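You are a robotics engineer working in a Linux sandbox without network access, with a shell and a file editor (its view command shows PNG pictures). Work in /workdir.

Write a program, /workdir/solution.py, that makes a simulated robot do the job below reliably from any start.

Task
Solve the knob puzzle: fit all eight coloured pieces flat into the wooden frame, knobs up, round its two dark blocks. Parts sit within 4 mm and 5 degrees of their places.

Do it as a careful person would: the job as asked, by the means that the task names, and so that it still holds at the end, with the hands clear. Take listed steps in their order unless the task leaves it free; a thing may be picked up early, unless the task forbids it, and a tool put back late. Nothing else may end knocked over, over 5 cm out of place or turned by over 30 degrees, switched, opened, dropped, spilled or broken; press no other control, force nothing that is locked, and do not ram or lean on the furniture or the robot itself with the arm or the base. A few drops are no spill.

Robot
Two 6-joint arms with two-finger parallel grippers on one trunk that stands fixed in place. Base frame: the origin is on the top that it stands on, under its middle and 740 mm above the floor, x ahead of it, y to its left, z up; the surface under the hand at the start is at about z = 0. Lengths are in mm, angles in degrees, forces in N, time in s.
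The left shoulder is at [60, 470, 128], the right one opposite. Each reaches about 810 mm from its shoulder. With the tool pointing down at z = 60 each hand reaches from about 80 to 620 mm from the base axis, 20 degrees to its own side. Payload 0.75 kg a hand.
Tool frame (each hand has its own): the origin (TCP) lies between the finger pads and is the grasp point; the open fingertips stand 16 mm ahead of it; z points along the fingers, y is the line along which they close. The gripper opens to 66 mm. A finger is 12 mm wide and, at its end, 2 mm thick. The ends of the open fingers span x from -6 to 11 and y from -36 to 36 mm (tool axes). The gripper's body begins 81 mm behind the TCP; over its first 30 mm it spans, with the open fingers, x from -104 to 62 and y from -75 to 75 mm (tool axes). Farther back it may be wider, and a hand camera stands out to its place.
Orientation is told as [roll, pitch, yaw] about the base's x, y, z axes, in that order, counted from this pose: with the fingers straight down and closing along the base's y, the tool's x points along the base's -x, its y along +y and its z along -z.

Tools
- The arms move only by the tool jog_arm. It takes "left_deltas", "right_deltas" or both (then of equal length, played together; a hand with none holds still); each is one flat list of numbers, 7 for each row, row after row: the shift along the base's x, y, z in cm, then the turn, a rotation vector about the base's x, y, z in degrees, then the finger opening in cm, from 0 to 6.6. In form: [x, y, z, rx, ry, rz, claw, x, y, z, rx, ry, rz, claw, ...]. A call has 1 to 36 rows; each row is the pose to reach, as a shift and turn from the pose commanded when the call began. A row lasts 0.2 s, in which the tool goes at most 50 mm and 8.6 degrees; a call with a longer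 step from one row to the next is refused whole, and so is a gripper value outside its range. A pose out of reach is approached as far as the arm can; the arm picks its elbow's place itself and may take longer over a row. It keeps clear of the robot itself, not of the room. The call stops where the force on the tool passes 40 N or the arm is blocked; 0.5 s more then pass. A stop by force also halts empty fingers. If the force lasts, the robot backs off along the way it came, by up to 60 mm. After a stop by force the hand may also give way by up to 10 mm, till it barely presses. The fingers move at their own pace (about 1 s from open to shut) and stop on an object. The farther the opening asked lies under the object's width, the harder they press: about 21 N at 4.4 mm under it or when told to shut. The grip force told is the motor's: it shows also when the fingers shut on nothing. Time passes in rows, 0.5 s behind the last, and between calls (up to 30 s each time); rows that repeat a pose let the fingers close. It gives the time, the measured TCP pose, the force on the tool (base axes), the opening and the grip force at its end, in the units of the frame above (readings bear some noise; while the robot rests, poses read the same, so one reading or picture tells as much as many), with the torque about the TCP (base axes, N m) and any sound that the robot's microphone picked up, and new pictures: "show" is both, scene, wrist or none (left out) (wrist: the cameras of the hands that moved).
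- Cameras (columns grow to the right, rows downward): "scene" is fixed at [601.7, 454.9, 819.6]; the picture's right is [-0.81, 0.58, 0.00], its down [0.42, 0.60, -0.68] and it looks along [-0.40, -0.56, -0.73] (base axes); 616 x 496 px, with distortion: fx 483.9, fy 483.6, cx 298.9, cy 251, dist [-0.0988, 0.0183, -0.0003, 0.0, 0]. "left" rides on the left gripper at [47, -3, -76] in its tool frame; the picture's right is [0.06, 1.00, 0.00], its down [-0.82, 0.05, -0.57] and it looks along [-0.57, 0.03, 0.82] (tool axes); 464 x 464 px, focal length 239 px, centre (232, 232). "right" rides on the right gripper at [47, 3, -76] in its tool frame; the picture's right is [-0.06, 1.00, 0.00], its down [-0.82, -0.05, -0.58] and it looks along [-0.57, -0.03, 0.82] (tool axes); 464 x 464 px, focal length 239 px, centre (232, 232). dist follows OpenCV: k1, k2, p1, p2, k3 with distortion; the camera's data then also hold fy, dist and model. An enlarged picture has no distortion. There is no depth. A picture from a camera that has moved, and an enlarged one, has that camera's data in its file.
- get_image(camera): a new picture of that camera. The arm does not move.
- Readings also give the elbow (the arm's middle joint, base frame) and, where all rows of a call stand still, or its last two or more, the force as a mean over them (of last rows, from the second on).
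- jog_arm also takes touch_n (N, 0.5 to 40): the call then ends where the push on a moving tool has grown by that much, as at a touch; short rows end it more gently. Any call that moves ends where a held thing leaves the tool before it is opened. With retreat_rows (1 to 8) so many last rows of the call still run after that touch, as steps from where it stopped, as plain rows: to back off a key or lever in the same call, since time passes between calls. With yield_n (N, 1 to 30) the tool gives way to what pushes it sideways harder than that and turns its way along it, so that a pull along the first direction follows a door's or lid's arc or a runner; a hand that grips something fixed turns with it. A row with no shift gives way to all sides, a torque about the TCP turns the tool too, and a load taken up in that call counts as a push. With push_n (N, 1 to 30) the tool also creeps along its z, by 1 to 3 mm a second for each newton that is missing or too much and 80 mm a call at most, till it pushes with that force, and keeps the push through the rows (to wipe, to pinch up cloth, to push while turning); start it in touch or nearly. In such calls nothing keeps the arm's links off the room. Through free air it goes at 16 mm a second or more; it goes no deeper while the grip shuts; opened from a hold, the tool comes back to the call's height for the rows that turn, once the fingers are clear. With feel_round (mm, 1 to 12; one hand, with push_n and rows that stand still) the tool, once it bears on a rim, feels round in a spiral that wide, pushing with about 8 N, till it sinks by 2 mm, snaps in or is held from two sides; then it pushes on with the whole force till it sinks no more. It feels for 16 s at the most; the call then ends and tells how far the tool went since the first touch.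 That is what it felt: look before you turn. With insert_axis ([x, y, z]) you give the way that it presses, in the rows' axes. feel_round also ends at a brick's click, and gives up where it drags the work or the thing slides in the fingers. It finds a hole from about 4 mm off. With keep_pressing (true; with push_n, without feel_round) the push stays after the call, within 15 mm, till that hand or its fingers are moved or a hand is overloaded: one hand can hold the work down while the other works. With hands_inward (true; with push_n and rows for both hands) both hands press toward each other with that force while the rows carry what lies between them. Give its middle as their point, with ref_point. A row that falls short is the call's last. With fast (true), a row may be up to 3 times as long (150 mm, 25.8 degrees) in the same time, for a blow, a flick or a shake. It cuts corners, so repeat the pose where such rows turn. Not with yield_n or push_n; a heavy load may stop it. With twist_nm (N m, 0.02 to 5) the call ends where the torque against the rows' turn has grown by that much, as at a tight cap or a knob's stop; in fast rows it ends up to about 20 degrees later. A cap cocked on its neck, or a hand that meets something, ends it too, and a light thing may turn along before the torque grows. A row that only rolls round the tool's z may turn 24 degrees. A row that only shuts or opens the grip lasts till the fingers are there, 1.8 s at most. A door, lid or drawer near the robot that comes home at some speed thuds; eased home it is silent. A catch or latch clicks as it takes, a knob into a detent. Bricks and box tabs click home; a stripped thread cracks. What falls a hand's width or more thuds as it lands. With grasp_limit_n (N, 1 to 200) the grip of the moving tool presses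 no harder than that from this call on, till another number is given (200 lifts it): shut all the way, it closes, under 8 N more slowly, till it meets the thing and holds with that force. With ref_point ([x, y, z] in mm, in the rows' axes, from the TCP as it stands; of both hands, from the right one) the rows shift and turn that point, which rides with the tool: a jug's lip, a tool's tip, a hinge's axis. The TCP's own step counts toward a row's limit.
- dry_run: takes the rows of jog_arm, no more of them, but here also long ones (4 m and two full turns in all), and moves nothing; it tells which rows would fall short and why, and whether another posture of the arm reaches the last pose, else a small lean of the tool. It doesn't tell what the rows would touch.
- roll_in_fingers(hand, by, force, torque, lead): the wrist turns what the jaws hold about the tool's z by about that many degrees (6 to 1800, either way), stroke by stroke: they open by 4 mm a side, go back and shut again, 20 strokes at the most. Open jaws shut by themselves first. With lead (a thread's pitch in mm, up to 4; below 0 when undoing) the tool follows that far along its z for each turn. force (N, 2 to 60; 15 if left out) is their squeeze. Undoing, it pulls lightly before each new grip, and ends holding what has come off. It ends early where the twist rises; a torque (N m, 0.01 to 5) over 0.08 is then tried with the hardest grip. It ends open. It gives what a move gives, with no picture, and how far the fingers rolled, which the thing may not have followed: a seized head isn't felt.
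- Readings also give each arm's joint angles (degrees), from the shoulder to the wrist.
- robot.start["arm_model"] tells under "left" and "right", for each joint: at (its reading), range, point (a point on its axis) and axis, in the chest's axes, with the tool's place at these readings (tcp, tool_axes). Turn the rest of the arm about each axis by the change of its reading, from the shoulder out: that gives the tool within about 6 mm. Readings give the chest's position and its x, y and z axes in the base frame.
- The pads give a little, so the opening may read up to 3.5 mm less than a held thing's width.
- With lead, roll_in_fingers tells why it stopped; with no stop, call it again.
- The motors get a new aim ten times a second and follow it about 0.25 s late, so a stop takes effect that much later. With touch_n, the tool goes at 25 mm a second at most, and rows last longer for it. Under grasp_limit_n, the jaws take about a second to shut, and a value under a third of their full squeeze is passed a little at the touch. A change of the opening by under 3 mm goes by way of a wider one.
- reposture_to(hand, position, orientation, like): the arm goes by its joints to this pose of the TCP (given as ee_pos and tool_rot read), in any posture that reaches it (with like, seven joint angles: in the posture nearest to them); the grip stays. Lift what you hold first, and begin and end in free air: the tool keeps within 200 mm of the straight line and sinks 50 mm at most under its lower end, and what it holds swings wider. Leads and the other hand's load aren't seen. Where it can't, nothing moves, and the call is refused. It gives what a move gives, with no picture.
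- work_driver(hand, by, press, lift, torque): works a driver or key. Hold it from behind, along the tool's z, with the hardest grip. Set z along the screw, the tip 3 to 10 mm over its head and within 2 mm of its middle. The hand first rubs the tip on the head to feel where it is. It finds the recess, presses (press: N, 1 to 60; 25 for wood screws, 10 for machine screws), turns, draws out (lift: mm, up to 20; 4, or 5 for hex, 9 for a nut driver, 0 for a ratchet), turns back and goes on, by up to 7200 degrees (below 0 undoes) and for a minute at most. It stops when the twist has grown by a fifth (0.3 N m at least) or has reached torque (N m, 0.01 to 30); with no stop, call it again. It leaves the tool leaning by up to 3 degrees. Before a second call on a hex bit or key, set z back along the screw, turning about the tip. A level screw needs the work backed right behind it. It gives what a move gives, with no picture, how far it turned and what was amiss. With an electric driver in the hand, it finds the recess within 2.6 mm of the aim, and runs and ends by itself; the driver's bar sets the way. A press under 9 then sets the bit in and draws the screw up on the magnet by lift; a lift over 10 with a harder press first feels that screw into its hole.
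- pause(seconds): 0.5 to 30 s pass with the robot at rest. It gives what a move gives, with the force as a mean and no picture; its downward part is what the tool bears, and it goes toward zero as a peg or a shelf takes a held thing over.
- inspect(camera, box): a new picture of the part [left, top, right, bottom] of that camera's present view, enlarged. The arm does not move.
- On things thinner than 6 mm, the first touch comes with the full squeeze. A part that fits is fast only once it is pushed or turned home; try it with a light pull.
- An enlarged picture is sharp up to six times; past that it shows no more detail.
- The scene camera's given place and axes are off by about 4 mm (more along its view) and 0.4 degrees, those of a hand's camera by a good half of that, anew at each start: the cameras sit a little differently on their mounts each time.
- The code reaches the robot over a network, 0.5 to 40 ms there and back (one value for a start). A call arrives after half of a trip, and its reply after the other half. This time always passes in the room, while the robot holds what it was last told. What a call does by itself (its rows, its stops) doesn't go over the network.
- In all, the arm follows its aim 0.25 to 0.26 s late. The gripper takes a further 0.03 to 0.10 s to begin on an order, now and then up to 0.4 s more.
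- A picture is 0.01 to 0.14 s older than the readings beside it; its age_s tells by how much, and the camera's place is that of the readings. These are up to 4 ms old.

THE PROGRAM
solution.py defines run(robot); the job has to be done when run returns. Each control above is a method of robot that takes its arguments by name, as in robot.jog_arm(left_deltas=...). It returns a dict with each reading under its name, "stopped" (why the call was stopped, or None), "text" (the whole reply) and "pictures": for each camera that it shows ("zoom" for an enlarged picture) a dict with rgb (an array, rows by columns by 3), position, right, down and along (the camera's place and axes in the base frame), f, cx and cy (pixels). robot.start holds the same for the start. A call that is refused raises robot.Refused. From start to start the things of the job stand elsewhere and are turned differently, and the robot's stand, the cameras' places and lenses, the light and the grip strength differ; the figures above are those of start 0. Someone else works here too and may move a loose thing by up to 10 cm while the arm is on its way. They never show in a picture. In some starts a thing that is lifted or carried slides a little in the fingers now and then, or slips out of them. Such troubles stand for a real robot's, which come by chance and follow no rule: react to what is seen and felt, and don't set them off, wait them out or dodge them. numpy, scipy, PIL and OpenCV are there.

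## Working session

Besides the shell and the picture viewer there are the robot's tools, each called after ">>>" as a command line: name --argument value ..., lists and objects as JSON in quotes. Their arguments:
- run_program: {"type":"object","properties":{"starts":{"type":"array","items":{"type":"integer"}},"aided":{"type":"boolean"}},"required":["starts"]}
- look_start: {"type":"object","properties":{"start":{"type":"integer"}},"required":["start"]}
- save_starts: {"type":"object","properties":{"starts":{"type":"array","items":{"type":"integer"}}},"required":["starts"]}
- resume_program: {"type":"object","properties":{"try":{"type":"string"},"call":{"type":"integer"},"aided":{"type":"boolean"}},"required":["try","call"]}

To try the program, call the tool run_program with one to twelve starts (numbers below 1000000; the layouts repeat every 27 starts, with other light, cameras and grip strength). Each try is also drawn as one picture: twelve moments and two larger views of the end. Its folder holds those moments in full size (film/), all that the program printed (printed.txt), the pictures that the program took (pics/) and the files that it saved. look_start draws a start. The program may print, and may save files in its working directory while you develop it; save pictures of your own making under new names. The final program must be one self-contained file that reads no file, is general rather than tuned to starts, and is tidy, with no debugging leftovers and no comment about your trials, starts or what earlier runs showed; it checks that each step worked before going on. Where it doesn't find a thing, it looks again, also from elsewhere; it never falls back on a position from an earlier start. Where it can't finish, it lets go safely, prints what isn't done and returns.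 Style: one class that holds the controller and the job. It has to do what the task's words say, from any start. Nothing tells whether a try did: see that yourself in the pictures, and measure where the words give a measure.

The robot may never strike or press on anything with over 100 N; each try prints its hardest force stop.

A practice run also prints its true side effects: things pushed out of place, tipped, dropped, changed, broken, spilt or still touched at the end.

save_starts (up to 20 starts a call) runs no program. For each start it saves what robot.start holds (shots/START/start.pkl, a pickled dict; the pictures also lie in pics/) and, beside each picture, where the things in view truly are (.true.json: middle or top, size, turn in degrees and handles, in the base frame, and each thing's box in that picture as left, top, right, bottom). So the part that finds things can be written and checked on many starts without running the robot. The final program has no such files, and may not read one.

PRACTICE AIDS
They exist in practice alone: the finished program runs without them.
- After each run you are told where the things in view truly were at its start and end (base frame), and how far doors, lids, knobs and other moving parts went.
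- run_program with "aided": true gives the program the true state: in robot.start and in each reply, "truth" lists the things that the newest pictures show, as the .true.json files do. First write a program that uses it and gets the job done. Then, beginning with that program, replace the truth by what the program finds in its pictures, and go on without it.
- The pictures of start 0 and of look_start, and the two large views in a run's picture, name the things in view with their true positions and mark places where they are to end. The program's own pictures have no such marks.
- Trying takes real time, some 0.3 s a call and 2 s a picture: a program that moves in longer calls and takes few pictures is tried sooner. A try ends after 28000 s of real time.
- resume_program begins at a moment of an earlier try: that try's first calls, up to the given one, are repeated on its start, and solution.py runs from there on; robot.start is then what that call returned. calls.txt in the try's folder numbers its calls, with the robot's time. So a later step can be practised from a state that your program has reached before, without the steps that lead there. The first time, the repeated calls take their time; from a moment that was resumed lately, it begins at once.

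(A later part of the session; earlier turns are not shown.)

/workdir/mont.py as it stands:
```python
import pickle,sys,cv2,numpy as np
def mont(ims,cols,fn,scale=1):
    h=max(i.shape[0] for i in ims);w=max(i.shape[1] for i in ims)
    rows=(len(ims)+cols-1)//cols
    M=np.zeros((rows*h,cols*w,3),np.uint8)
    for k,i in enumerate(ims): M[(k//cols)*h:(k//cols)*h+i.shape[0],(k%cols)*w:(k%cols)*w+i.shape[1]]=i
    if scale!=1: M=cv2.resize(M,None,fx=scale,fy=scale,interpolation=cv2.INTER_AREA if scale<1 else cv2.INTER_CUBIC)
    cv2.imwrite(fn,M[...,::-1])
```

```bash
cd /workdir; cat src/d_vision.py
```

```text
    # ------------------------------------------------------------------ pictures

    def view(self, camera, box=None):
        """A new picture, or an enlarged part, with the camera's pose and with the table's colour made grey."""
        if camera in self.arms:
            self.read(self.robot.pause(seconds=0.5))
        if box is None:
            picture = self.robot.get_image(camera=camera)["pictures"][camera]
        else:
            picture = self.robot.inspect(camera=camera, box=[int(edge) for edge in box])["pictures"]["zoom"]
        return self.as_view(camera, picture)

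    def as_view(self, camera, picture):
        image = np.array(picture["rgb"], np.float32)
        view = SimpleNamespace(camera=camera, size=np.array(image.shape[1::-1]), arm=self.arms.get(camera),
                               focal=np.array([picture["f"], picture.get("fy", picture["f"])]),
                               centre=np.array([picture["cx"], picture["cy"]]) - 0.5)
        if picture.get("dist") is not None:
            lens = np.array([[view.focal[0], 0, view.centre[0]], [0, view.focal[1], view.centre[1]], [0, 0, 1]])
            image = cv2.undistort(image, lens, np.array(picture["dist"], float))
        if view.arm:
            view.pose, view.opening = self.tool(camera) @ view.arm.mount, view.arm.opening
        else:
            view.pose = pose(picture["position"])
            view.pose[:3, :3] = Rotation.from_matrix(
                np.array([picture["right"], picture["down"], picture["along"]], float).T).as_matrix()
        view.image = image
        if camera not in self.table_colours:
            colours, seen = self.from_above(view, np.arange(100, 620, 5), np.arange(-560, 150, 5), 0)
            colours = colours[seen & (colours.min(2) > 0.65 * colours.max(2))]
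            bright = colours.sum(1) > 0.55 * np.percentile(colours.sum(1), 80)
            self.table_colours[camera] = np.median(colours[bright], axis=0)
        view.image = image / self.table_colours[camera]
        return view

    def zoom(self, view, place, model):
        """An enlarged picture of a thing that lies at about this place in the view."""
        ring = [(*(model.middle + (model.radius + 14) * np.array([np.cos(a), np.sin(a)])), model.top)
                for a in np.arange(12) * np.pi / 6]
        pixels = self.project(view, apply(place, ring))
        low = np.clip(pixels.min(0), 0, view.size - 40)
        return self.view(view.camera, [*low, *np.clip(pixels.max(0), low + 40, view.size)])

    @staticmethod
    def project(view, points):
        local = apply(inv(view.pose), points)
        return local[:, :2] / np.maximum(local[:, 2:], 1) * view.focal + view.centre

    @staticmethod
    def at_fingertips(view, pixels):
        """Where the rays through these pixels cross the plane of the fingertips, in tool axes."""
        mount = view.arm.mount
        rays = np.c_[(pixels - view.centre) / view.focal, np.ones(len(pixels))] @ mount[:3, :3].T
        return mount[:3, 3] + rays * (TIP_Z - mount[2, 3]) / np.maximum(rays[:, 2:], 0.05)

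    def in_sight(self, view, pixels, border=0):
        """Which pixels lie in the picture and beside the fingers."""
        inside = (pixels >= border).all(1) & (pixels <= view.size - 1 - border).all(1)
        if view.arm:
            x, y, _ = self.at_fingertips(view, pixels).T
            aside = abs(y) - view.opening / 2
            inside &= (x > TIP_CORNER[0] + 3 - 0.28 * aside) | ((aside < -2) & (x > -150))
        return inside

    def from_above(self, view, xs, ys, height):
        """The picture laid onto a level grid, and which of the grid's points it shows."""
        x, y = np.meshgrid(xs, ys)
        pixels = self.project(view, np.c_[x.ravel(), y.ravel(), np.full(x.size, height)])
        grid = pixels.astype(np.float32).reshape(*x.shape, 2)
        return cv2.remap(view.image, grid, None, cv2.INTER_LINEAR), self.in_sight(view, pixels).reshape(x.shape)

    @staticmethod
    def likeness(kind, colours):
        """How much these colours look like a surface of this kind, from 0 to 1."""
        hue, saturation, value = np.moveaxis(cv2.cvtColor(np.float32(colours), cv2.COLOR_RGB2HSV), 2, 0)
        red, green, blue = np.moveaxis(colours + 0.01, 2, 0)
        if kind == "white":
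            return (ramp((0.25 - saturation) / 0.08) * ramp((red / blue - 1.075) / 0.05)
                    * ramp((red / green - 1) / 0.04) * ramp((value - 0.55) / 0.2))
        if kind == "block":
            return ramp(-np.log(value + 0.05))
        middle, spread, palest, deepest = TINTS[kind]
        return (ramp((spread - abs(wrap(hue - middle))) / (0.6 * spread)) * ramp((value - 0.17) / 0.1)
                * ramp((saturation - palest) / 0.14) * ramp((deepest - saturation) / 0.14))

    def find_mount(self, view):
        """Correct the hand camera's place by the corners of the open fingertips in its picture."""
        arm, rays, corners = view.arm, [], []
        brightness = cv2.resize(view.image.max(2), None, fx=3, fy=3, interpolation=cv2.INTER_CUBIC)
        dark = cv2.morphologyEx(np.uint8(brightness < 0.48), cv2.MORPH_OPEN, np.ones((3, 3)))
        labels = cv2.connectedComponents(dark)[1]
        for side in (-1, 1):
            corner = np.array([TIP_CORNER[0], side * (view.opening / 2 + TIP_CORNER[1]), TIP_Z])
            u, v = 3 * self.project(view, apply(self.tool(view.camera), [corner + (-2, 8 * side, -21)]))[0]
            pixels = (np.argwhere((labels == labels[int(v), int(u)]) & (dark > 0))[:, ::-1] - 1) / 3
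            points = self.at_fingertips(view, pixels)
            points = points[norm(points - corner, axis=1) < 14]
            if not len(points):
                return
            reach = points @ (1, -0.8 * side, 0)
            ray = points[reach > reach.max() - 0.2].mean(0) - arm.mount[:3, 3]
            rays.append(np.eye(3) - np.outer(ray, ray) / (ray @ ray))
            corners.append(rays[-1] @ corner)
        position, misfit = np.linalg.lstsq(np.vstack(rays), np.concatenate(corners), rcond=None)[:2]
        if misfit.sum() < 1 and norm(position - arm.mount[:3, 3]) < 8:
            arm.mount[:3, 3], arm.mount_known = position, True
            view.pose = self.tool(view.camera) @ arm.mount

    def find_walls(self, view):
        """Find the walls ahead and to the right by the shaded line at their foot."""
        far = np.arange(560, 860, 2)
        for axis, xs, ys in ((0, far, np.arange(-560, 100, 4)), (1, np.arange(200, 600, 4), -far)):
            colours, seen = self.from_above(view, xs, ys, 0)
            shade = np.where(seen, np.log(colours.mean(2) + 0.01), np.nan)
            shade = shade.T if axis else shade
            dip = np.ma.masked_invalid((shade[:, :-12] + shade[:, 12:]) / 2 - shade[:, 6:-6])
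            depth = np.ma.median(dip, axis=0).filled(0) * (dip.count(0) > 12)
            if depth.max() > 0.05:
                self.walls.setdefault(axis, far[6 + depth.argmax()])

    # ------------------------------------------------------------------ finding things

    def footprint(self, name, points):
        """The weight with which these points of a thing's own plane speak for it (1) or against it (below 0)."""
        def within(cells):
            return (abs(points[..., None, :] - np.reshape(cells, (-1, 2))).max(-1) < CELL / 2).any(-1)

        if name != "frame":
            return np.float32(within(self.models[name].cells))
        filled = [cell + self.models[piece].slot[:2, 3] for piece in self.seated for cell in self.models[piece].cells]
        return np.float32((abs(points) < FRAME_OUTER).all(-1) - 3 * within(self.cells_of("block")) - within(filled))

    def search(self, view, name, around, radius, height=0.0, yaw_gap=25):
        """The three flat poses within the radius whose outline best matches the thing's colour in the view."""
        model, pitch = self.models[name], 3.0 if name == "frame" else 2.0
        own = np.arange(-model.radius - 16, model.radius + 16.1, pitch)
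        span = np.arange(own[0] - radius, own[-1] + radius, pitch)
        colours, seen = self.from_above(view, around[0] + span, around[1] + span, height + model.top / 2)
        likeness = self.likeness(name, colours)
        seen &= (colours.max(2) > 0.42) | (likeness > 0.5) | (name == "frame")
        evidence = np.float32((2 * likeness - 1) * seen)
        eye = view.pose[:3, 3] - (*around[:2], height)
        grid, slant = np.stack(np.meshgrid(own, own), -1), eye[:2] / eye[2] * model.top / 2
        yaws, scores = np.arange(0, 360, 8), []
        for yaw in yaws:
            axes = lying(0, 0, yaw)[:2, :2]
            weights = sum(self.footprint(name, (grid + side * slant) @ axes + model.middle) for side in (-1, 1))
            weights = np.clip(weights, -2, 1)
            weights -= 0.6 * (cv2.dilate(weights, np.ones((9, 9))) > 0) * (weights == 0)
            scores.append(cv2.matchTemplate(evidence, np.float32(weights / abs(weights).sum()), cv2.TM_CCORR))
        scores, best = np.array(scores), []
        while len(best) < 3 and scores.max() > 0.08:
            turn, row, column = np.unravel_index(scores.argmax(), scores.shape)
            middle = around[:2] + pitch * np.array([column, row]) - radius
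            best.append(lying(*middle, yaws[turn], height) @ pose((*-model.middle, 0)))
            scores[abs(wrap(yaws - yaws[turn])) <= yaw_gap,
                   max(0, row - 25):row + 25, max(0, column - 25):column + 25] = -1
        return best

    @staticmethod
    def hidden(boxes, knob, place, eye, points, reach=0.995):
        """Which lines of sight from the eye to these points cut the boxes or the knob of a thing at this place."""
        back = inv(place)
        origin = apply(back, eye)
        rays = apply(back, points) - origin + 1e-9
        times = (boxes[None] - origin) / rays[:, None, None]
        enter, leave = times.min(2).max(2), times.max(2).min(2)
        cut = ((enter < leave) & (enter < reach)).any(1)
        if knob:
            limits = np.sort((np.array([PIECE_TOP, KNOB_TOP]) - origin[2]) / rays[:, 2:], axis=1)
            time = np.clip(-(rays[:, :2] @ origin[:2]) / (rays[:, :2] ** 2).sum(1), *limits.T)
            cut |= (norm(origin[:2] + time[:, None] * rays[:, :2], axis=1) < KNOB_RADIUS + 1) & (time < reach)
        return cut

    def outline(self, view, name, place, others):
        """The visible outline points of a thing, or of the frame with its pieces: kind, place, pixel, normal, scale."""
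        parts = {name: place}
        if name == "frame":
            parts.update({piece: place @ seat for piece, seat in self.seated.items()})
        eye, found = view.pose[:3, 3], []
        for part, where in parts.items():
            model, origin = self.models[part], apply(inv(where), eye)
            for kind, feet, normals, profile in model.edges:
                facing = ((origin[:2] - feet) * normals).sum(1, keepdims=True)
                corner = profile[((profile[:, 0] - facing) / (origin[2] - profile[:, 1])).argmax(1)]
                points = apply(where, np.c_[feet + normals * corner[:, :1], corner[:, 1]])
                outward = normals @ where[:3, :2].T
                inside, outside = points - 1.2 * outward, points + (0.3 if model.knob else 3) * outward
                pixels = self.project(view, points)
                clear = (self.in_sight(view, pixels, 6)
                         & ~self.hidden(model.boxes, model.knob, where, eye, points + 1.2 * outward, 9)
                         & ~self.hidden(model.boxes[:0], model.knob, where, eye, inside))
                for other, there in {**others, **parts}.items():
                    if other != part and clear.any():
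                        cut = self.hidden(self.models[other].boxes, other != "frame", there, eye,
                                          np.vstack([inside, outside]))
                        clear &= ~cut.reshape(2, -1).any(0)
                along = self.project(view, points + np.cross(where[:3, 2], outward)) - pixels
                across = along[:, ::-1] * (-1, 1) / (norm(along, axis=1, keepdims=True) + 1e-9)
                scale = ((self.project(view, points + outward) - pixels) * across).sum(1)
                columns = (np.full(len(points), kind), apply(inv(place), points), pixels,
                           across * np.sign(scale)[:, None], abs(scale))
                found.append([column[clear] for column in columns])
        return [np.concatenate(column) for column in zip(*found)]

    def find_edges(self, view, kind, pixels, normals, reach):
        """How far along their normals the edges lie from these pixels, and which were found."""
        offsets = np.arange(-reach - 4, reach + 4.1, 0.5)
        colours = 0
        for aside in (-1.5, 0, 1.5):
            grid = (pixels + aside * normals[:, ::-1] * (-1, 1))[:, None] + offsets[:, None] * normals[:, None]
            colours += cv2.remap(view.image, np.float32(grid), None, cv2.INTER_LINEAR,
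                                 borderMode=cv2.BORDER_REPLICATE) / 3
        step = np.clip(np.arange(3, -3.1, -0.5), -1, 1)[None] / 5.5
        strength = cv2.filter2D(self.likeness(kind, colours), -1, step, borderType=cv2.BORDER_REPLICATE)
        if kind == "block":
            strength *= 2.5 * self.likeness("frame", np.roll(colours, -6, 1))
        rows = np.arange(len(pixels))
        index = 8 + (strength * np.exp(-0.35 * (offsets / reach) ** 2))[:, 8:-8].argmax(1)
        found = strength[rows, index] > 0.35
        for _ in range(2):
            window = colours[rows[:, None], index[:, None] + np.arange(-5, 6)]
            window -= window[:, -1:].copy()
            share = (window * window[:, :1]).sum((1, 2)) / ((window[:, 0] ** 2).sum(1) + 1e-6)
            edge = offsets[index] + share / 2 - 2.75
            index = np.clip(index + np.clip(np.round(2 * (edge - offsets[index])), -2, 2).astype(int),
                            5, len(offsets) - 6)
        return edge, found & (abs(edge - offsets[index]) < 1.5)

    @staticmethod
    def sensitivity(view, place, points, normals):
        """How these outline points move along their normals in the picture as the thing shifts and turns."""
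        seen = inv(view.pose) @ place
        local = apply(seen, points)
        slope = np.c_[normals, -(normals * local[:, :2]).sum(1) / local[:, 2]] * view.focal[0] / local[:, 2:]
        slope = slope @ seen[:3, :3]
        return np.c_[slope, np.radians(np.cross(points, slope))]

    def fit(self, view, name, guess, doubt, others=None, reaches=(6, 4, 2.5, 1.5, 1)):
        """Fit a thing's outline to the view, from a guess with this doubt in each of its six axes."""
        place, prior = guess, np.diag(1 / np.square(np.array(doubt, float)))
        for reach in reaches:
            kinds, points, pixels, normals, scale = self.outline(view, name, place, others or {})
            if len(points) < 8:
                return SimpleNamespace(place=guess, share=0.0, count=0, doubt=np.array(doubt))
            unit, edges, found = np.median(scale), np.zeros(len(points)), np.zeros(len(points), bool)
            for kind in set(kinds):
                some = kinds == kind
                edges[some], found[some] = self.find_edges(view, kind, pixels[some], normals[some],
                                                           max(2, round(reach * unit)))
            targets = pixels + edges[:, None] * normals
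            for round_ in range(5):
                misses = ((targets - self.project(view, apply(place, points))) * normals).sum(1)
                slopes = self.sensitivity(view, place, points, normals)
                width = max(0.6, 0.2 * unit, reach * unit / 2 ** (round_ + 1))
                weights = found / (1 + (misses / width) ** 2) ** 2 / max(1.2, 0.5 * unit) ** 2
                drift = inv(guess) @ place
                system = slopes.T @ (slopes * weights[:, None]) + prior
                change = np.linalg.solve(
                    system, slopes.T @ (weights * misses) - prior @ np.r_[drift[:3, 3], turn_of(drift)])
                place = place @ pose(change[:3], change[3:])
        agree = found & (abs(misses) < max(1, 0.4 * unit))
        return SimpleNamespace(place=place, share=agree.mean(), count=agree.sum(),
                               doubt=np.sqrt(np.diag(inv(system))))

    def locate(self, view, name, around, radius, height=0.0, others=None):
        """The best fit of a thing that lies flat within the radius of a point, or None."""
        tilt = view.arm.tilt_doubt if view.arm else 0.4
        doubt = (20, 20, 8 if view.arm else 1, tilt, tilt, 10)
        fits = [self.fit(view, name, guess, doubt, others) for guess in self.search(view, name, around, radius, height)]
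        best = max(fits, key=lambda fit: fit.share * fit.count, default=None)
        return best if best and best.share > 0.55 and best.count > (80 if name == "frame" else 25) else None
```

```bash
cd /workdir; cat src/e_plan.py src/f_job.py; cat dev.py off.py ed.py
```

```text
    # ------------------------------------------------------------------ planning

    def middle_of(self, name):
        return apply(self.places[name], (*self.models[name].middle, 0))

    def wall(self, axis):
        """How far the room surely extends ahead (axis 0) or to the right (axis 1)."""
        return max(self.walls.get(axis, 0) - 20, self.extent[axis])

    def clearance(self, hand, tool):
        """The least distance from the gripper's body to the walls, the robot's fixed parts and the things."""
        points = apply(tool, HAND_POINTS)
        x, y, z = points.T
        gaps = [self.wall(0) - x, self.wall(1) + y, np.hypot(x + 10, y) - np.where(z < 110, 55, 30),
                norm(points[:, :2] - SHOULDERS[hand][:2], axis=1) - 50, z - np.where(y > 60, 35, 12)]
        for name in self.places:
            aside = norm(points[:, :2] - self.middle_of(name)[:2], axis=1) - self.models[name].radius
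            gaps.append(np.maximum(aside, z - (40 if name == "frame" else KNOB_TOP)))
        return np.min(gaps)

    def strain(self, hand, tool):
        """How awkward a pose is for an arm: 0 is at ease, infinite is out of bounds."""
        joints = self.joints_for(hand, tool)
        span = norm(tool[:3, 3] - HAND_LENGTH * tool[:3, 2] - SHOULDERS[hand])
        room = min((joints - JOINT_LOW).min(), (JOINT_HIGH - joints).min())
        if span > 599 or room < 0:
            return np.inf
        clear = self.clearance(hand, tool)
        if clear < 5:
            return np.inf
        return max(0, span - 555) / 25 + max(0, 10 - room) / 12 + max(0, 40 - clear) / 15

    def reachable(self, hand, tools):
        """Whether the robot itself finds a path through these poses free."""
        picked = tools[::-1][::len(tools) // 30 + 1][::-1]
        rows = self.rows(hand, [self.forward(hand, self.joints_for(hand, tool)) for tool in picked])
        return "fall short" not in self.robot.dry_run(**{hand + "_deltas": rows})["text"]

    def routes(self, hand, start, goal, step):
        """Paths between two raised poses: straight, round the shoulder, or turning where there is room."""
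        yield self.leg(hand, start, goal, step)
        yield self.leg(hand, start, goal, step, arc=True)
        for x, y in ((360, 200), (280, 250), (400, 330)):
            hub = np.array([x, -y if hand == "right" else y - 120, max(start[2, 3], goal[2, 3])])
            stops = [start, self.swung(hand, start, hub), self.swung(hand, goal, hub), goal]
            yield [tool for a, b in zip(stops, stops[1:]) for tool in self.leg(hand, a, b, step)]

    def swung(self, hand, place, position):
        """The pose moved to a position and turned along with the arm's direction."""
        turn = self.heading(hand, position) - self.heading(hand, place[:3, 3])
        return pose(position, (0, 0, turn)) @ pose(-place[:3, 3]) @ place

    def travel(self, hand, goal):
        """Go to a raised pose by the easiest free route."""
        arm, start = self.arms[hand], self.tool(hand)
        options = []
        for path in self.routes(hand, start, goal, 28 if arm.held else 40):
            joints = np.array([self.joints_for(hand, tool) for tool in path])
            outside = np.maximum(JOINT_LOW - joints, joints - JOINT_HIGH).max()
            cramped = 40 - min(self.clearance(hand, tool) for tool in path)
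            cost = max(0, cramped) + 10 * max(0, outside - 3) + len(path) / 10
            options.append((cost, path, joints))
        for _, path, joints in sorted(options, key=lambda option: option[0]):
            if self.reachable(hand, path):
                return self.follow(hand, joints)
        raise RuntimeError(f"the {hand} hand has no free route")

    @staticmethod
    def grasp_pose(yaw, lean):
        """The tool's pose on a piece: pads on the knob, fingertips just above the piece's top."""
        height = PIECE_TOP + 4 + 7 * np.cos(np.radians(lean)) + 5 * abs(np.sin(np.radians(lean)))
        return pose((0, 0, height), (0, 0, yaw)) @ pose(turn=(0, lean, 0)) @ TOOL_DOWN @ pose((-PAD_X, 0, 7 - TIP_Z))

    def blur(self, name, yaw):
        """How loosely the hand camera would see a piece against its slot when it is held at this yaw."""
        arm, slot = self.arms["right"], self.models[name].slot
        others = {"frame": np.eye(4), name: raised(slot, HOVER), **self.seated}
        view = SimpleNamespace(arm=arm, opening=2 * KNOB_RADIUS, pose=others[name] @ self.grasp_pose(yaw, 0) @ arm.mount,
                               size=np.array([464, 464]), focal=np.full(2, 240.0), centre=np.full(2, 232.0))
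        variance = 0
        for thing, origin in (("frame", slot[:3, 3]), (name, np.zeros(3))):
            _, points, _, normals, _ = self.outline(view, thing, others[thing], others)
            slopes = self.sensitivity(view, others[thing] @ pose(origin), points - origin, normals)
            spread = np.diag(inv(slopes.T @ slopes + np.diag([0.2, 0.2, 0.5, 4, 4, 0.5])))
            variance += spread @ (1, 1, 0, 0, 0, 0.5)
        return np.sqrt(variance)

    def plan_grasp(self, name, direct_only=False):
        """The best hand and grasp for a piece, and whether it can go straight into the frame. None if none."""
        place, slot = self.places[name], self.places["frame"] @ self.models[name].slot
        options = []
        for yaw in range(0, 360, 12):
            blur = None
            for hand, lean in itertools.product(self.arms, (0, 10, -10, 20, -20, 28, -28, 35, -35, 42, -42)):
                grasp = self.grasp_pose(yaw, lean)
                cost = (self.strain(hand, place @ grasp) + self.strain(hand, raised(place @ grasp, CARRY_HEIGHT))
                        + abs(lean) / (16 if lean > 0 else 10) + self.setbacks.count((name, hand, yaw)))
                if np.isinf(cost):
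                    continue
                if not direct_only:
                    options.append((cost + (6 if hand == "right" else 7), hand, yaw, grasp, False))
                if hand == "right" and abs(lean) <= 20:
                    cost += self.strain(hand, slot @ grasp) + self.strain(hand, raised(slot @ grasp, APPROACH))
                    if cost < 7:
                        blur = blur or self.blur(name, yaw)
                        options.append((cost + min(4.0, 3 * blur), hand, yaw, grasp, True))
        for cost, hand, yaw, grasp, direct in sorted(options, key=lambda option: option[0])[:25]:
            if self.reachable(hand, self.leg(hand, self.tool(hand), self.lookout(place @ grasp), 60, arc=True)
                              + [place @ grasp]):
                return SimpleNamespace(hand=hand, yaw=yaw, grasp=grasp, direct=direct, cost=cost)
        return None

    @staticmethod
    def lookout(tool):
        return tool @ pose((0, 0, -75))

    def free_spot(self, hand, name):
        """A place on the bare table for the held piece, as well within the right hand's reach as can be."""
        arm, model = self.arms[hand], self.models[name]
        now = self.tool(hand) @ arm.grip
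        options = []
        for x, y in itertools.product(range(160, int(self.wall(0)) - 70, 20), range(-500, 41, 20)):
            spot = levelled(self.swung(hand, now, np.array([x, y, self.table_height])))
            middle = apply(spot, (*model.middle, 0))
            gap = min(norm(middle[:2] - self.middle_of(other)[:2]) - self.models[other].radius - model.radius
                      for other in self.places if other != name)
            if gap < 20:
                continue
            tool, out = spot @ inv(arm.grip), norm(spot[:2, 3] - SHOULDERS["right"][:2])
            cost = (self.strain(hand, tool) + self.strain(hand, raised(tool, CARRY_HEIGHT)) + max(0, 60 - gap) / 25
                    + max(0, out - 500, 280 - out) / 25 + max(0, x + 170 - self.wall(0), 170 - y - self.wall(1)) / 25
                    + norm(spot[:2, 3] - now[:2, 3]) / 300)
            options.append((cost, spot))
        cost, spot = min(options, key=lambda option: option[0], default=(np.inf, None))
        if np.isinf(cost):
            raise RuntimeError("there is no free spot on the table")
        return spot

    # ------------------------------------------------------------------ looking round

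    def remember(self, name, place):
        """Note where a thing lies; the room is at least that large."""
        self.places[name] = place
        middle = self.middle_of(name)
        self.extent = np.maximum(self.extent, middle[:2] * (1, -1) + (90 if name == "frame" else 40))

    def park(self, hand):
        """Raise a hand and take it out of the way."""
        self.rise(hand)
        self.travel(hand, self.swung(hand, pose(SHOULDERS[hand] + (1, 0, 0)) @ TOOL_DOWN, np.array(PARKING[hand])))

    def rise(self, hand):
        """Back a hand out of the things on the table."""
        tool = self.tool(hand)
        if tool[2, 3] < TRAVEL_HEIGHT - 20:
            self.move(hand, tool @ pose((0, 0, (tool[2, 3] - TRAVEL_HEIGHT) / -tool[2, 2])), 20)

    def scan(self, view, names):
        """Look for these things all over a view, and return those that were not found."""
        missing = []
        for name in names:
            for guess in self.search(view, name, np.array([360.0, -240.0]), 420, yaw_gap=180):
                middle = apply(guess, (*self.models[name].middle, 0))
                fit = self.locate(self.zoom(view, guess, self.models[name]), name, middle, 30)
                if fit:
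                    self.remember(name, levelled(fit.place))
                    break
            else:
                missing.append(name)
        return missing

    def survey(self, names):
        """Find these things afresh with the scene camera, and what it misses with the hand cameras."""
        for name in names:
            self.places.pop(name, None)
        for hand in self.arms:
            self.park(hand)
        view = self.view("scene")
        self.find_walls(view)
        missing = self.scan(view, names)
        for hand, x, y in LOOKOUTS:
            if not missing:
                break
            self.travel(hand, self.swung(hand, self.tool(hand), np.array([x, y, 230.0])))
            missing = self.scan(self.hand_view(hand), missing)
            if hand == "left":
                self.park(hand)
        return missing

    def hand_view(self, hand):
        view = self.view(hand)
        if not view.arm.mount_known and view.opening > 60:
            self.find_mount(view)
        return view

    def in_frame(self):
        """The poses of the frame and of the pieces seated in it."""
        frame = self.places["frame"]
        return {"frame": frame, **{name: frame @ place for name, place in self.seated.items()}}

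    def overview(self):
        """Measure the frame from straight above, level the wrist's readings on it, and return the view."""
        arm, frame = self.arms["right"], self.places["frame"]
        self.rise("right")
        self.set_claw("right", WIDE)
        now = yaw_of(self.tool("right") @ TOOL_DOWN)
        tools = [lying(*frame[:2, 3], now + turn, 150) @ pose(turn=(0, lean, 0)) @ TOOL_DOWN
                 for turn in range(-180, 180, 20) for lean in (0, 12, -12)]
        self.travel("right", min(tools, key=lambda tool: self.strain("right", tool) + tilt_of(tool @ TOOL_DOWN) / 10
                                 + abs(wrap(yaw_of(tool @ TOOL_DOWN) - now)) / 200))
        view = self.hand_view("right")
        fit = self.locate(view, "frame", frame[:2, 3], 130)
        if not fit:
            self.places.pop("frame")
            raise RuntimeError("the frame is not where it was")
        view = self.zoom(view, fit.place, self.models["frame"])
        self.places["frame"] = fit.place
        fit = self.fit(view, "frame", fit.place, (5, 5, 5, 2, 2, 2), reaches=(3, 2, 1))
        spin, seen = wrap(yaw_of(frame) - yaw_of(fit.place)), inv(view.pose) @ fit.place
        if arm.tilt_doubt > 1 and abs(spin) < 10:
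            arm.spin -= spin
        arm.lean += apply(lying(0, 0, -self.heading("right", self.tool("right")[:3, 3])),
                          turn_of(levelled(fit.place) @ inv(fit.place)))
        arm.tilt_doubt, view.pose = 0.6, self.tool("right") @ arm.mount
        self.remember("frame", view.pose @ seen)
        return view

    # ------------------------------------------------------------------ handling a piece

    def pick(self, name, plan):
        """Grip a piece by its knob and lift it. False if it lay elsewhere than planned."""
        hand, arm = plan.hand, self.arms[plan.hand]
        planned, middle = self.places[name], self.middle_of(name)
        self.rise(hand)
        self.set_claw(hand, WIDE)
        self.travel(hand, self.lookout(planned @ plan.grasp))
        fit = self.locate(self.hand_view(hand), name, middle, 120, planned[2, 3])
        if not fit:
            self.places.pop(name)
            raise RuntimeError(f"the {name} piece is not where it was")
        self.remember(name, fit.place)
        change = inv(planned) @ fit.place
        if norm(change[:2, 3]) > 35 or abs(yaw_of(change)) > 20 or np.isinf(self.strain(hand, fit.place @ plan.grasp)):
            return False
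        arm.claw = NARROW
        doubt = (8, 8, 5, arm.tilt_doubt, arm.tilt_doubt, 5)
        for gap in (32, 14):
            goal = fit.place @ plan.grasp @ pose((0, 0, -gap))
            self.move(hand, goal)
            self.settle(hand, goal, (0, 0, 0), 2.0)
            fit = self.fit(self.view(hand, HAND_ZOOM), name, levelled(fit.place), doubt)
            if fit.share < 0.5:
                raise RuntimeError(f"the {name} piece was lost from sight")
            self.remember(name, fit.place)
        self.move(hand, fit.place @ plan.grasp)
        self.settle(hand, fit.place @ plan.grasp, (0, 0, 0), 1.2)
        self.set_claw(hand, SHUT)
        arm.held, arm.grip, self.table_height = name, inv(self.tool(hand)) @ fit.place, fit.place[2, 3]
        self.places.pop(name)
        self.check_grip(hand, self.view(hand, HAND_ZOOM))
        self.move(hand, raised(levelled(self.tool(hand) @ arm.grip), CARRY_HEIGHT) @ inv(arm.grip), 15)
        return True

    def check_grip(self, hand, view):
        """Measure how the held piece sits in the fingers."""
        arm = self.arms[hand]
        if not 6 < arm.opening < 16:
            raise RuntimeError(f"the {arm.held} piece's knob is not between the fingers")
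        guess = self.tool(hand) @ arm.grip
        fit = self.fit(view, arm.held, guess, (2, 2, 0.5, 0.4, 0.4, 3))
        loose = self.fit(view, arm.held, guess, (6, 6, 6, 6, 6, 10), reaches=(10, 6, 4, 2.5, 1.5, 1))
        if loose.share > fit.share + 0.1 or (loose.share > 0.7 and tilt_of(inv(fit.place) @ loose.place) > 3):
            fit = loose
        if fit.share < 0.55:
            raise RuntimeError(f"the {arm.held} piece is not seen in the fingers")
        arm.grip = inv(self.tool(hand)) @ fit.place

    def release(self, hand):
        arm = self.arms[hand]
        self.set_claw(hand, NARROW)
        arm.held = None
        self.move(hand, self.tool(hand) @ pose((0, 0, -30)))

    def lower(self, hand, place, heights):
        """Lower the held piece to these heights over a place, until it rests. Return the height reached."""
        arm = self.arms[hand]
        for height in heights:
            self.move(hand, raised(place, height) @ inv(arm.grip), learn=False)
            reached = (self.tool(hand) @ arm.grip)[2, 3] - place[2, 3]
            if reached > height + 3.5:
                break
        return reached

    def put_down(self, hand):
        """Set the held piece on a free spot of the table."""
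        arm, name = self.arms[hand], self.arms[hand].held
        spot = self.free_spot(hand, name)
        self.travel(hand, raised(spot, CARRY_HEIGHT) @ inv(arm.grip))
        self.check_grip(hand, self.view(hand, HAND_ZOOM))
        self.move(hand, raised(spot, 12) @ inv(arm.grip))
        self.lower(hand, spot, np.arange(8, -16, -3))
        self.remember(name, levelled(self.tool(hand) @ arm.grip))
        self.release(hand)

    def line_up(self, name, height, tolerance):
        """Look at the held piece and the frame, and bring the piece to this height over its slot."""
        arm = self.arms["right"]
        view = self.view("right")
        self.check_grip("right", view)
        fit = self.fit(view, "frame", levelled(self.places["frame"]), (3, 3, 2 if height > 30 else 0.5, 0.3, 0.3, 1),
                       {name: self.tool("right") @ arm.grip})
        if fit.share < 0.5:
            raise RuntimeError("the frame is not where it was")
        self.places["frame"] = fit.place
        goal = raised(fit.place @ self.models[name].slot, height) @ inv(arm.grip)
        point = apply(arm.grip, (*self.models[name].middle, 0))
        if norm(self.error("right", goal, point)[:3]) > 3:
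            self.move("right", goal, 8)
        self.settle("right", goal, point, tolerance)

    def insert(self, name):
        """Carry the held piece over its slot, line it up by sight and lower it in."""
        arm, slot = self.arms["right"], self.models[name].slot
        self.travel("right", raised(self.places["frame"] @ slot, APPROACH) @ inv(arm.grip))
        self.line_up(name, APPROACH - 8, 1.2)
        self.line_up(name, HOVER + 5, 1.0)
        for _ in range(4):
            self.line_up(name, HOVER, 0.5)
            if self.lower("right", self.places["frame"] @ slot, (11, 8, 5, 2, -1, -3)) < 4:
                self.release("right")
                self.seated[name] = slot
                return
            self.move("right", raised(self.places["frame"] @ slot, HOVER + 5) @ inv(arm.grip), learn=False)
        raise RuntimeError(f"the {name} piece does not go in")

    def handle(self, name):
        plan = self.plan_grasp(name)
        if not plan:
            raise RuntimeError(f"the {name} piece is out of reach")
        if plan.hand == "left":
            self.park("right")
        if self.pick(name, plan):
            if plan.direct:
                self.insert(name)
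                self.overview()
            else:
                self.put_down(plan.hand)
        if plan.hand == "left":
            self.park("left")

    def solve(self):
        self.survey(("frame",) + PIECES)
        self.overview()
        for _ in range(20):
            todo = [name for name in PIECES if name not in self.seated]
            if not todo:
                break
            self.handle(min(todo, key=lambda name: norm(self.middle_of(name) - SHOULDERS["right"]) > 580))
        self.park("right")


def run(robot):
    KnobPuzzle(robot).solve()
import pickle,traceback,copy,os,sys
import main
from main import *
from vis import knob_of
np.set_printoptions(suppress=True,linewidth=200,precision=1)
def short(T): return f'[{T[0,3]:.1f} {T[1,3]:.1f} {T[2,3]:.1f} y{yaw_of(T):.1f} t{tilt_of(T):.1f}]'
class Spy:
    def __init__(s,r): s.r=r; s.start=r.start; s.n=0; s.truth={}; s.t=0; s.note(r.start); s.last=None
    def note(s,x):
        for t in x.get('truth',[]) or []:
            if 'puzzle' in t['name']: s.truth[t['name'].split()[0].replace('wooden','frame')]=t
        s.t=x.get('t',s.t)
    def __getattr__(s,k):
        f=getattr(s.r,k)
        if not callable(f) or isinstance(f,type): return f
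        def g(**kw):
            x=f(**kw); s.n+=1; s.note(x)
            if k=='jog_arm': s.last=x
            if k=='dry_run' and 'fall short' in x['text']: OUT(f'   dry: {x["text"][:200]}')
            return x
        return g
LOG=open('dev.txt','w')
def OUT(*a): print(*a,file=LOG,flush=True)
class Dev(KnobPuzzle):
    keep=[]
    def P(s,*a): OUT(f'{s.robot.n:4d}',*a)
    def as_view(s,camera,picture):
        v=super().as_view(camera,picture); v.rgb=picture['rgb']; v.n=s.robot.n; return v
    def fit(s,view,name,guess,doubt,others=None,*a,**k):
        f=super().fit(view,name,guess,doubt,others,*a,**k)
        caller=sys._getframe(1).f_code.co_name
        if caller!='<listcomp>' and caller!='locate': s.P('    fit',caller,name,short(f.place),f'sh {f.share:.2f} n {f.count}',np.round(f.doubt,2).tolist())
        v=dict(view.__dict__); v.pop('image'); v['arm']=copy.copy(view.arm)
        s.keep.append(dict(view=v,name=name,guess=guess,doubt=doubt,others=others,fit=f,caller=caller,tb=s.table_colours[view.camera],seated=dict(s.seated)))
        return f
    def locate(s,view,name,*a,**k):
        f=super().locate(view,name,*a,**k); t=s.robot.truth.get(name)
        s.P('  locate',view.camera,name,f and (short(f.place),f'{f.share:.2f}',int(f.count)),t and (np.array(knob_of(t)),t['foot_top_z'],t['tilt'])); return f
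    def plan_grasp(s,name,*a,**k):
        p=super().plan_grasp(name,*a,**k); s.P('PLAN',name,p and (p.hand,p.yaw,f'lean {tilt_of(p.grasp@TOOL_DOWN):.0f}',p.direct,f'{p.cost:.1f}')); return p
    def overview(s,*a,**k):
        v=super().overview(*a,**k); ar=s.arms['right']; s.P('OVERVIEW',short(s.places['frame']),ar.lean,round(ar.spin,1),ar.mount[:3,3],s.walls,{n:(t['foot_top_z'][0],t['tilt']) for n,t in s.robot.truth.items() if n in s.seated}); return v
    def settle(s,hand,goal,point,tol):
        n=s.robot.n; r=super().settle(hand,goal,point,tol); s.P('    settle',tol,r,s.robot.n-n,np.round(s.error(hand,goal,point),2).tolist()); return r
    def lower(s,hand,place,heights):
        s.lowering=place; r=super().lower(hand,place,heights); s.lowering=None; s.P('  LOWER',f'{r:.1f}'); return r
    def move(s,hand,goal,*a,**k):
        super().move(hand,goal,*a,**k)
        if getattr(s,'lowering',None) is not None:
            g=s.arms[hand].grip; s.P('      to',f'{(inv(s.lowering)@goal@g)[2,3]:.1f}',short(inv(s.lowering)@s.tool(hand)@g),s.robot.last[hand+'_ft_force'])
def run(robot,cls=Dev):
    k=cls(Spy(robot))
    try: k.solve()
    except Exception: OUT(traceback.format_exc()); print(traceback.format_exc()[-400:])
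    print('seated',len(k.seated),'calls',k.robot.n)
    pickle.dump(k.keep,open('fits.pkl','wb'))
import pickle,copy
from main import *
from mont import mont
np.set_printoptions(suppress=True,linewidth=200,precision=2)
def short(T): return f'[{T[0,3]:.1f} {T[1,3]:.1f} {T[2,3]:.1f} y{yaw_of(T):.1f} t{tilt_of(T):.1f}]'
START=pickle.load(open('shots/0/start.pkl','rb'))
def new(): return KnobPuzzle(SimpleNamespace(start=START))
def load(run):
    K=pickle.load(open(f'runs/{run}/fits.pkl','rb')); V={}
    for k in K:
        v=k['view']
        if v['n'] not in V: V[v['n']]=np.float32(v['rgb'])/k['tb']
        k['view']=SimpleNamespace(**v,image=V[v['n']]); k['n']=v['n']
    return K
def residuals(p,view,name,place,others,reach=1.5):
    kinds,points,pixels,normals,scale=p.outline(view,name,place,others or {})
    e=np.zeros(len(kinds));f=np.zeros(len(kinds),bool)
    for kind in set(kinds):
        s=kinds==kind; e[s],f[s]=p.find_edges(view,kind,pixels[s],normals[s],max(2,round(reach*np.median(scale))))
    return kinds,points,pixels,normals,scale,e,f
def draw(p,view,items,others,k=2,gain=1.3):
    im=cv2.resize(np.uint8(np.clip(view.rgb*gain,0,255)),None,fx=k,fy=k,interpolation=cv2.INTER_CUBIC)
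    for name,place in items.items():
        kinds,points,pixels,normals,scale,e,f=residuals(p,view,name,place,others)
        for (u,v),ee,ff in zip(pixels,e,f):
            cv2.circle(im,(int((u+.5)*k*16-8),int((v+.5)*k*16-8)),20,(0,255,0) if ff and abs(ee)<1 else (255,0,255) if ff else (0,255,255),-1,cv2.LINE_AA,4)
    return im
def sub(f,*pairs):
    s=open(f).read()
    for a,b in pairs:
        assert s.count(a)==1,(f,a,s.count(a))
        s=s.replace(a,b)
    open(f,'w').write(s)
def between(f,a,b,new):
    s=open(f).read(); i=s.index(a); j=s.index(b,i) if b else len(s)
    open(f,'w').write(s[:i]+new+s[j:])
```

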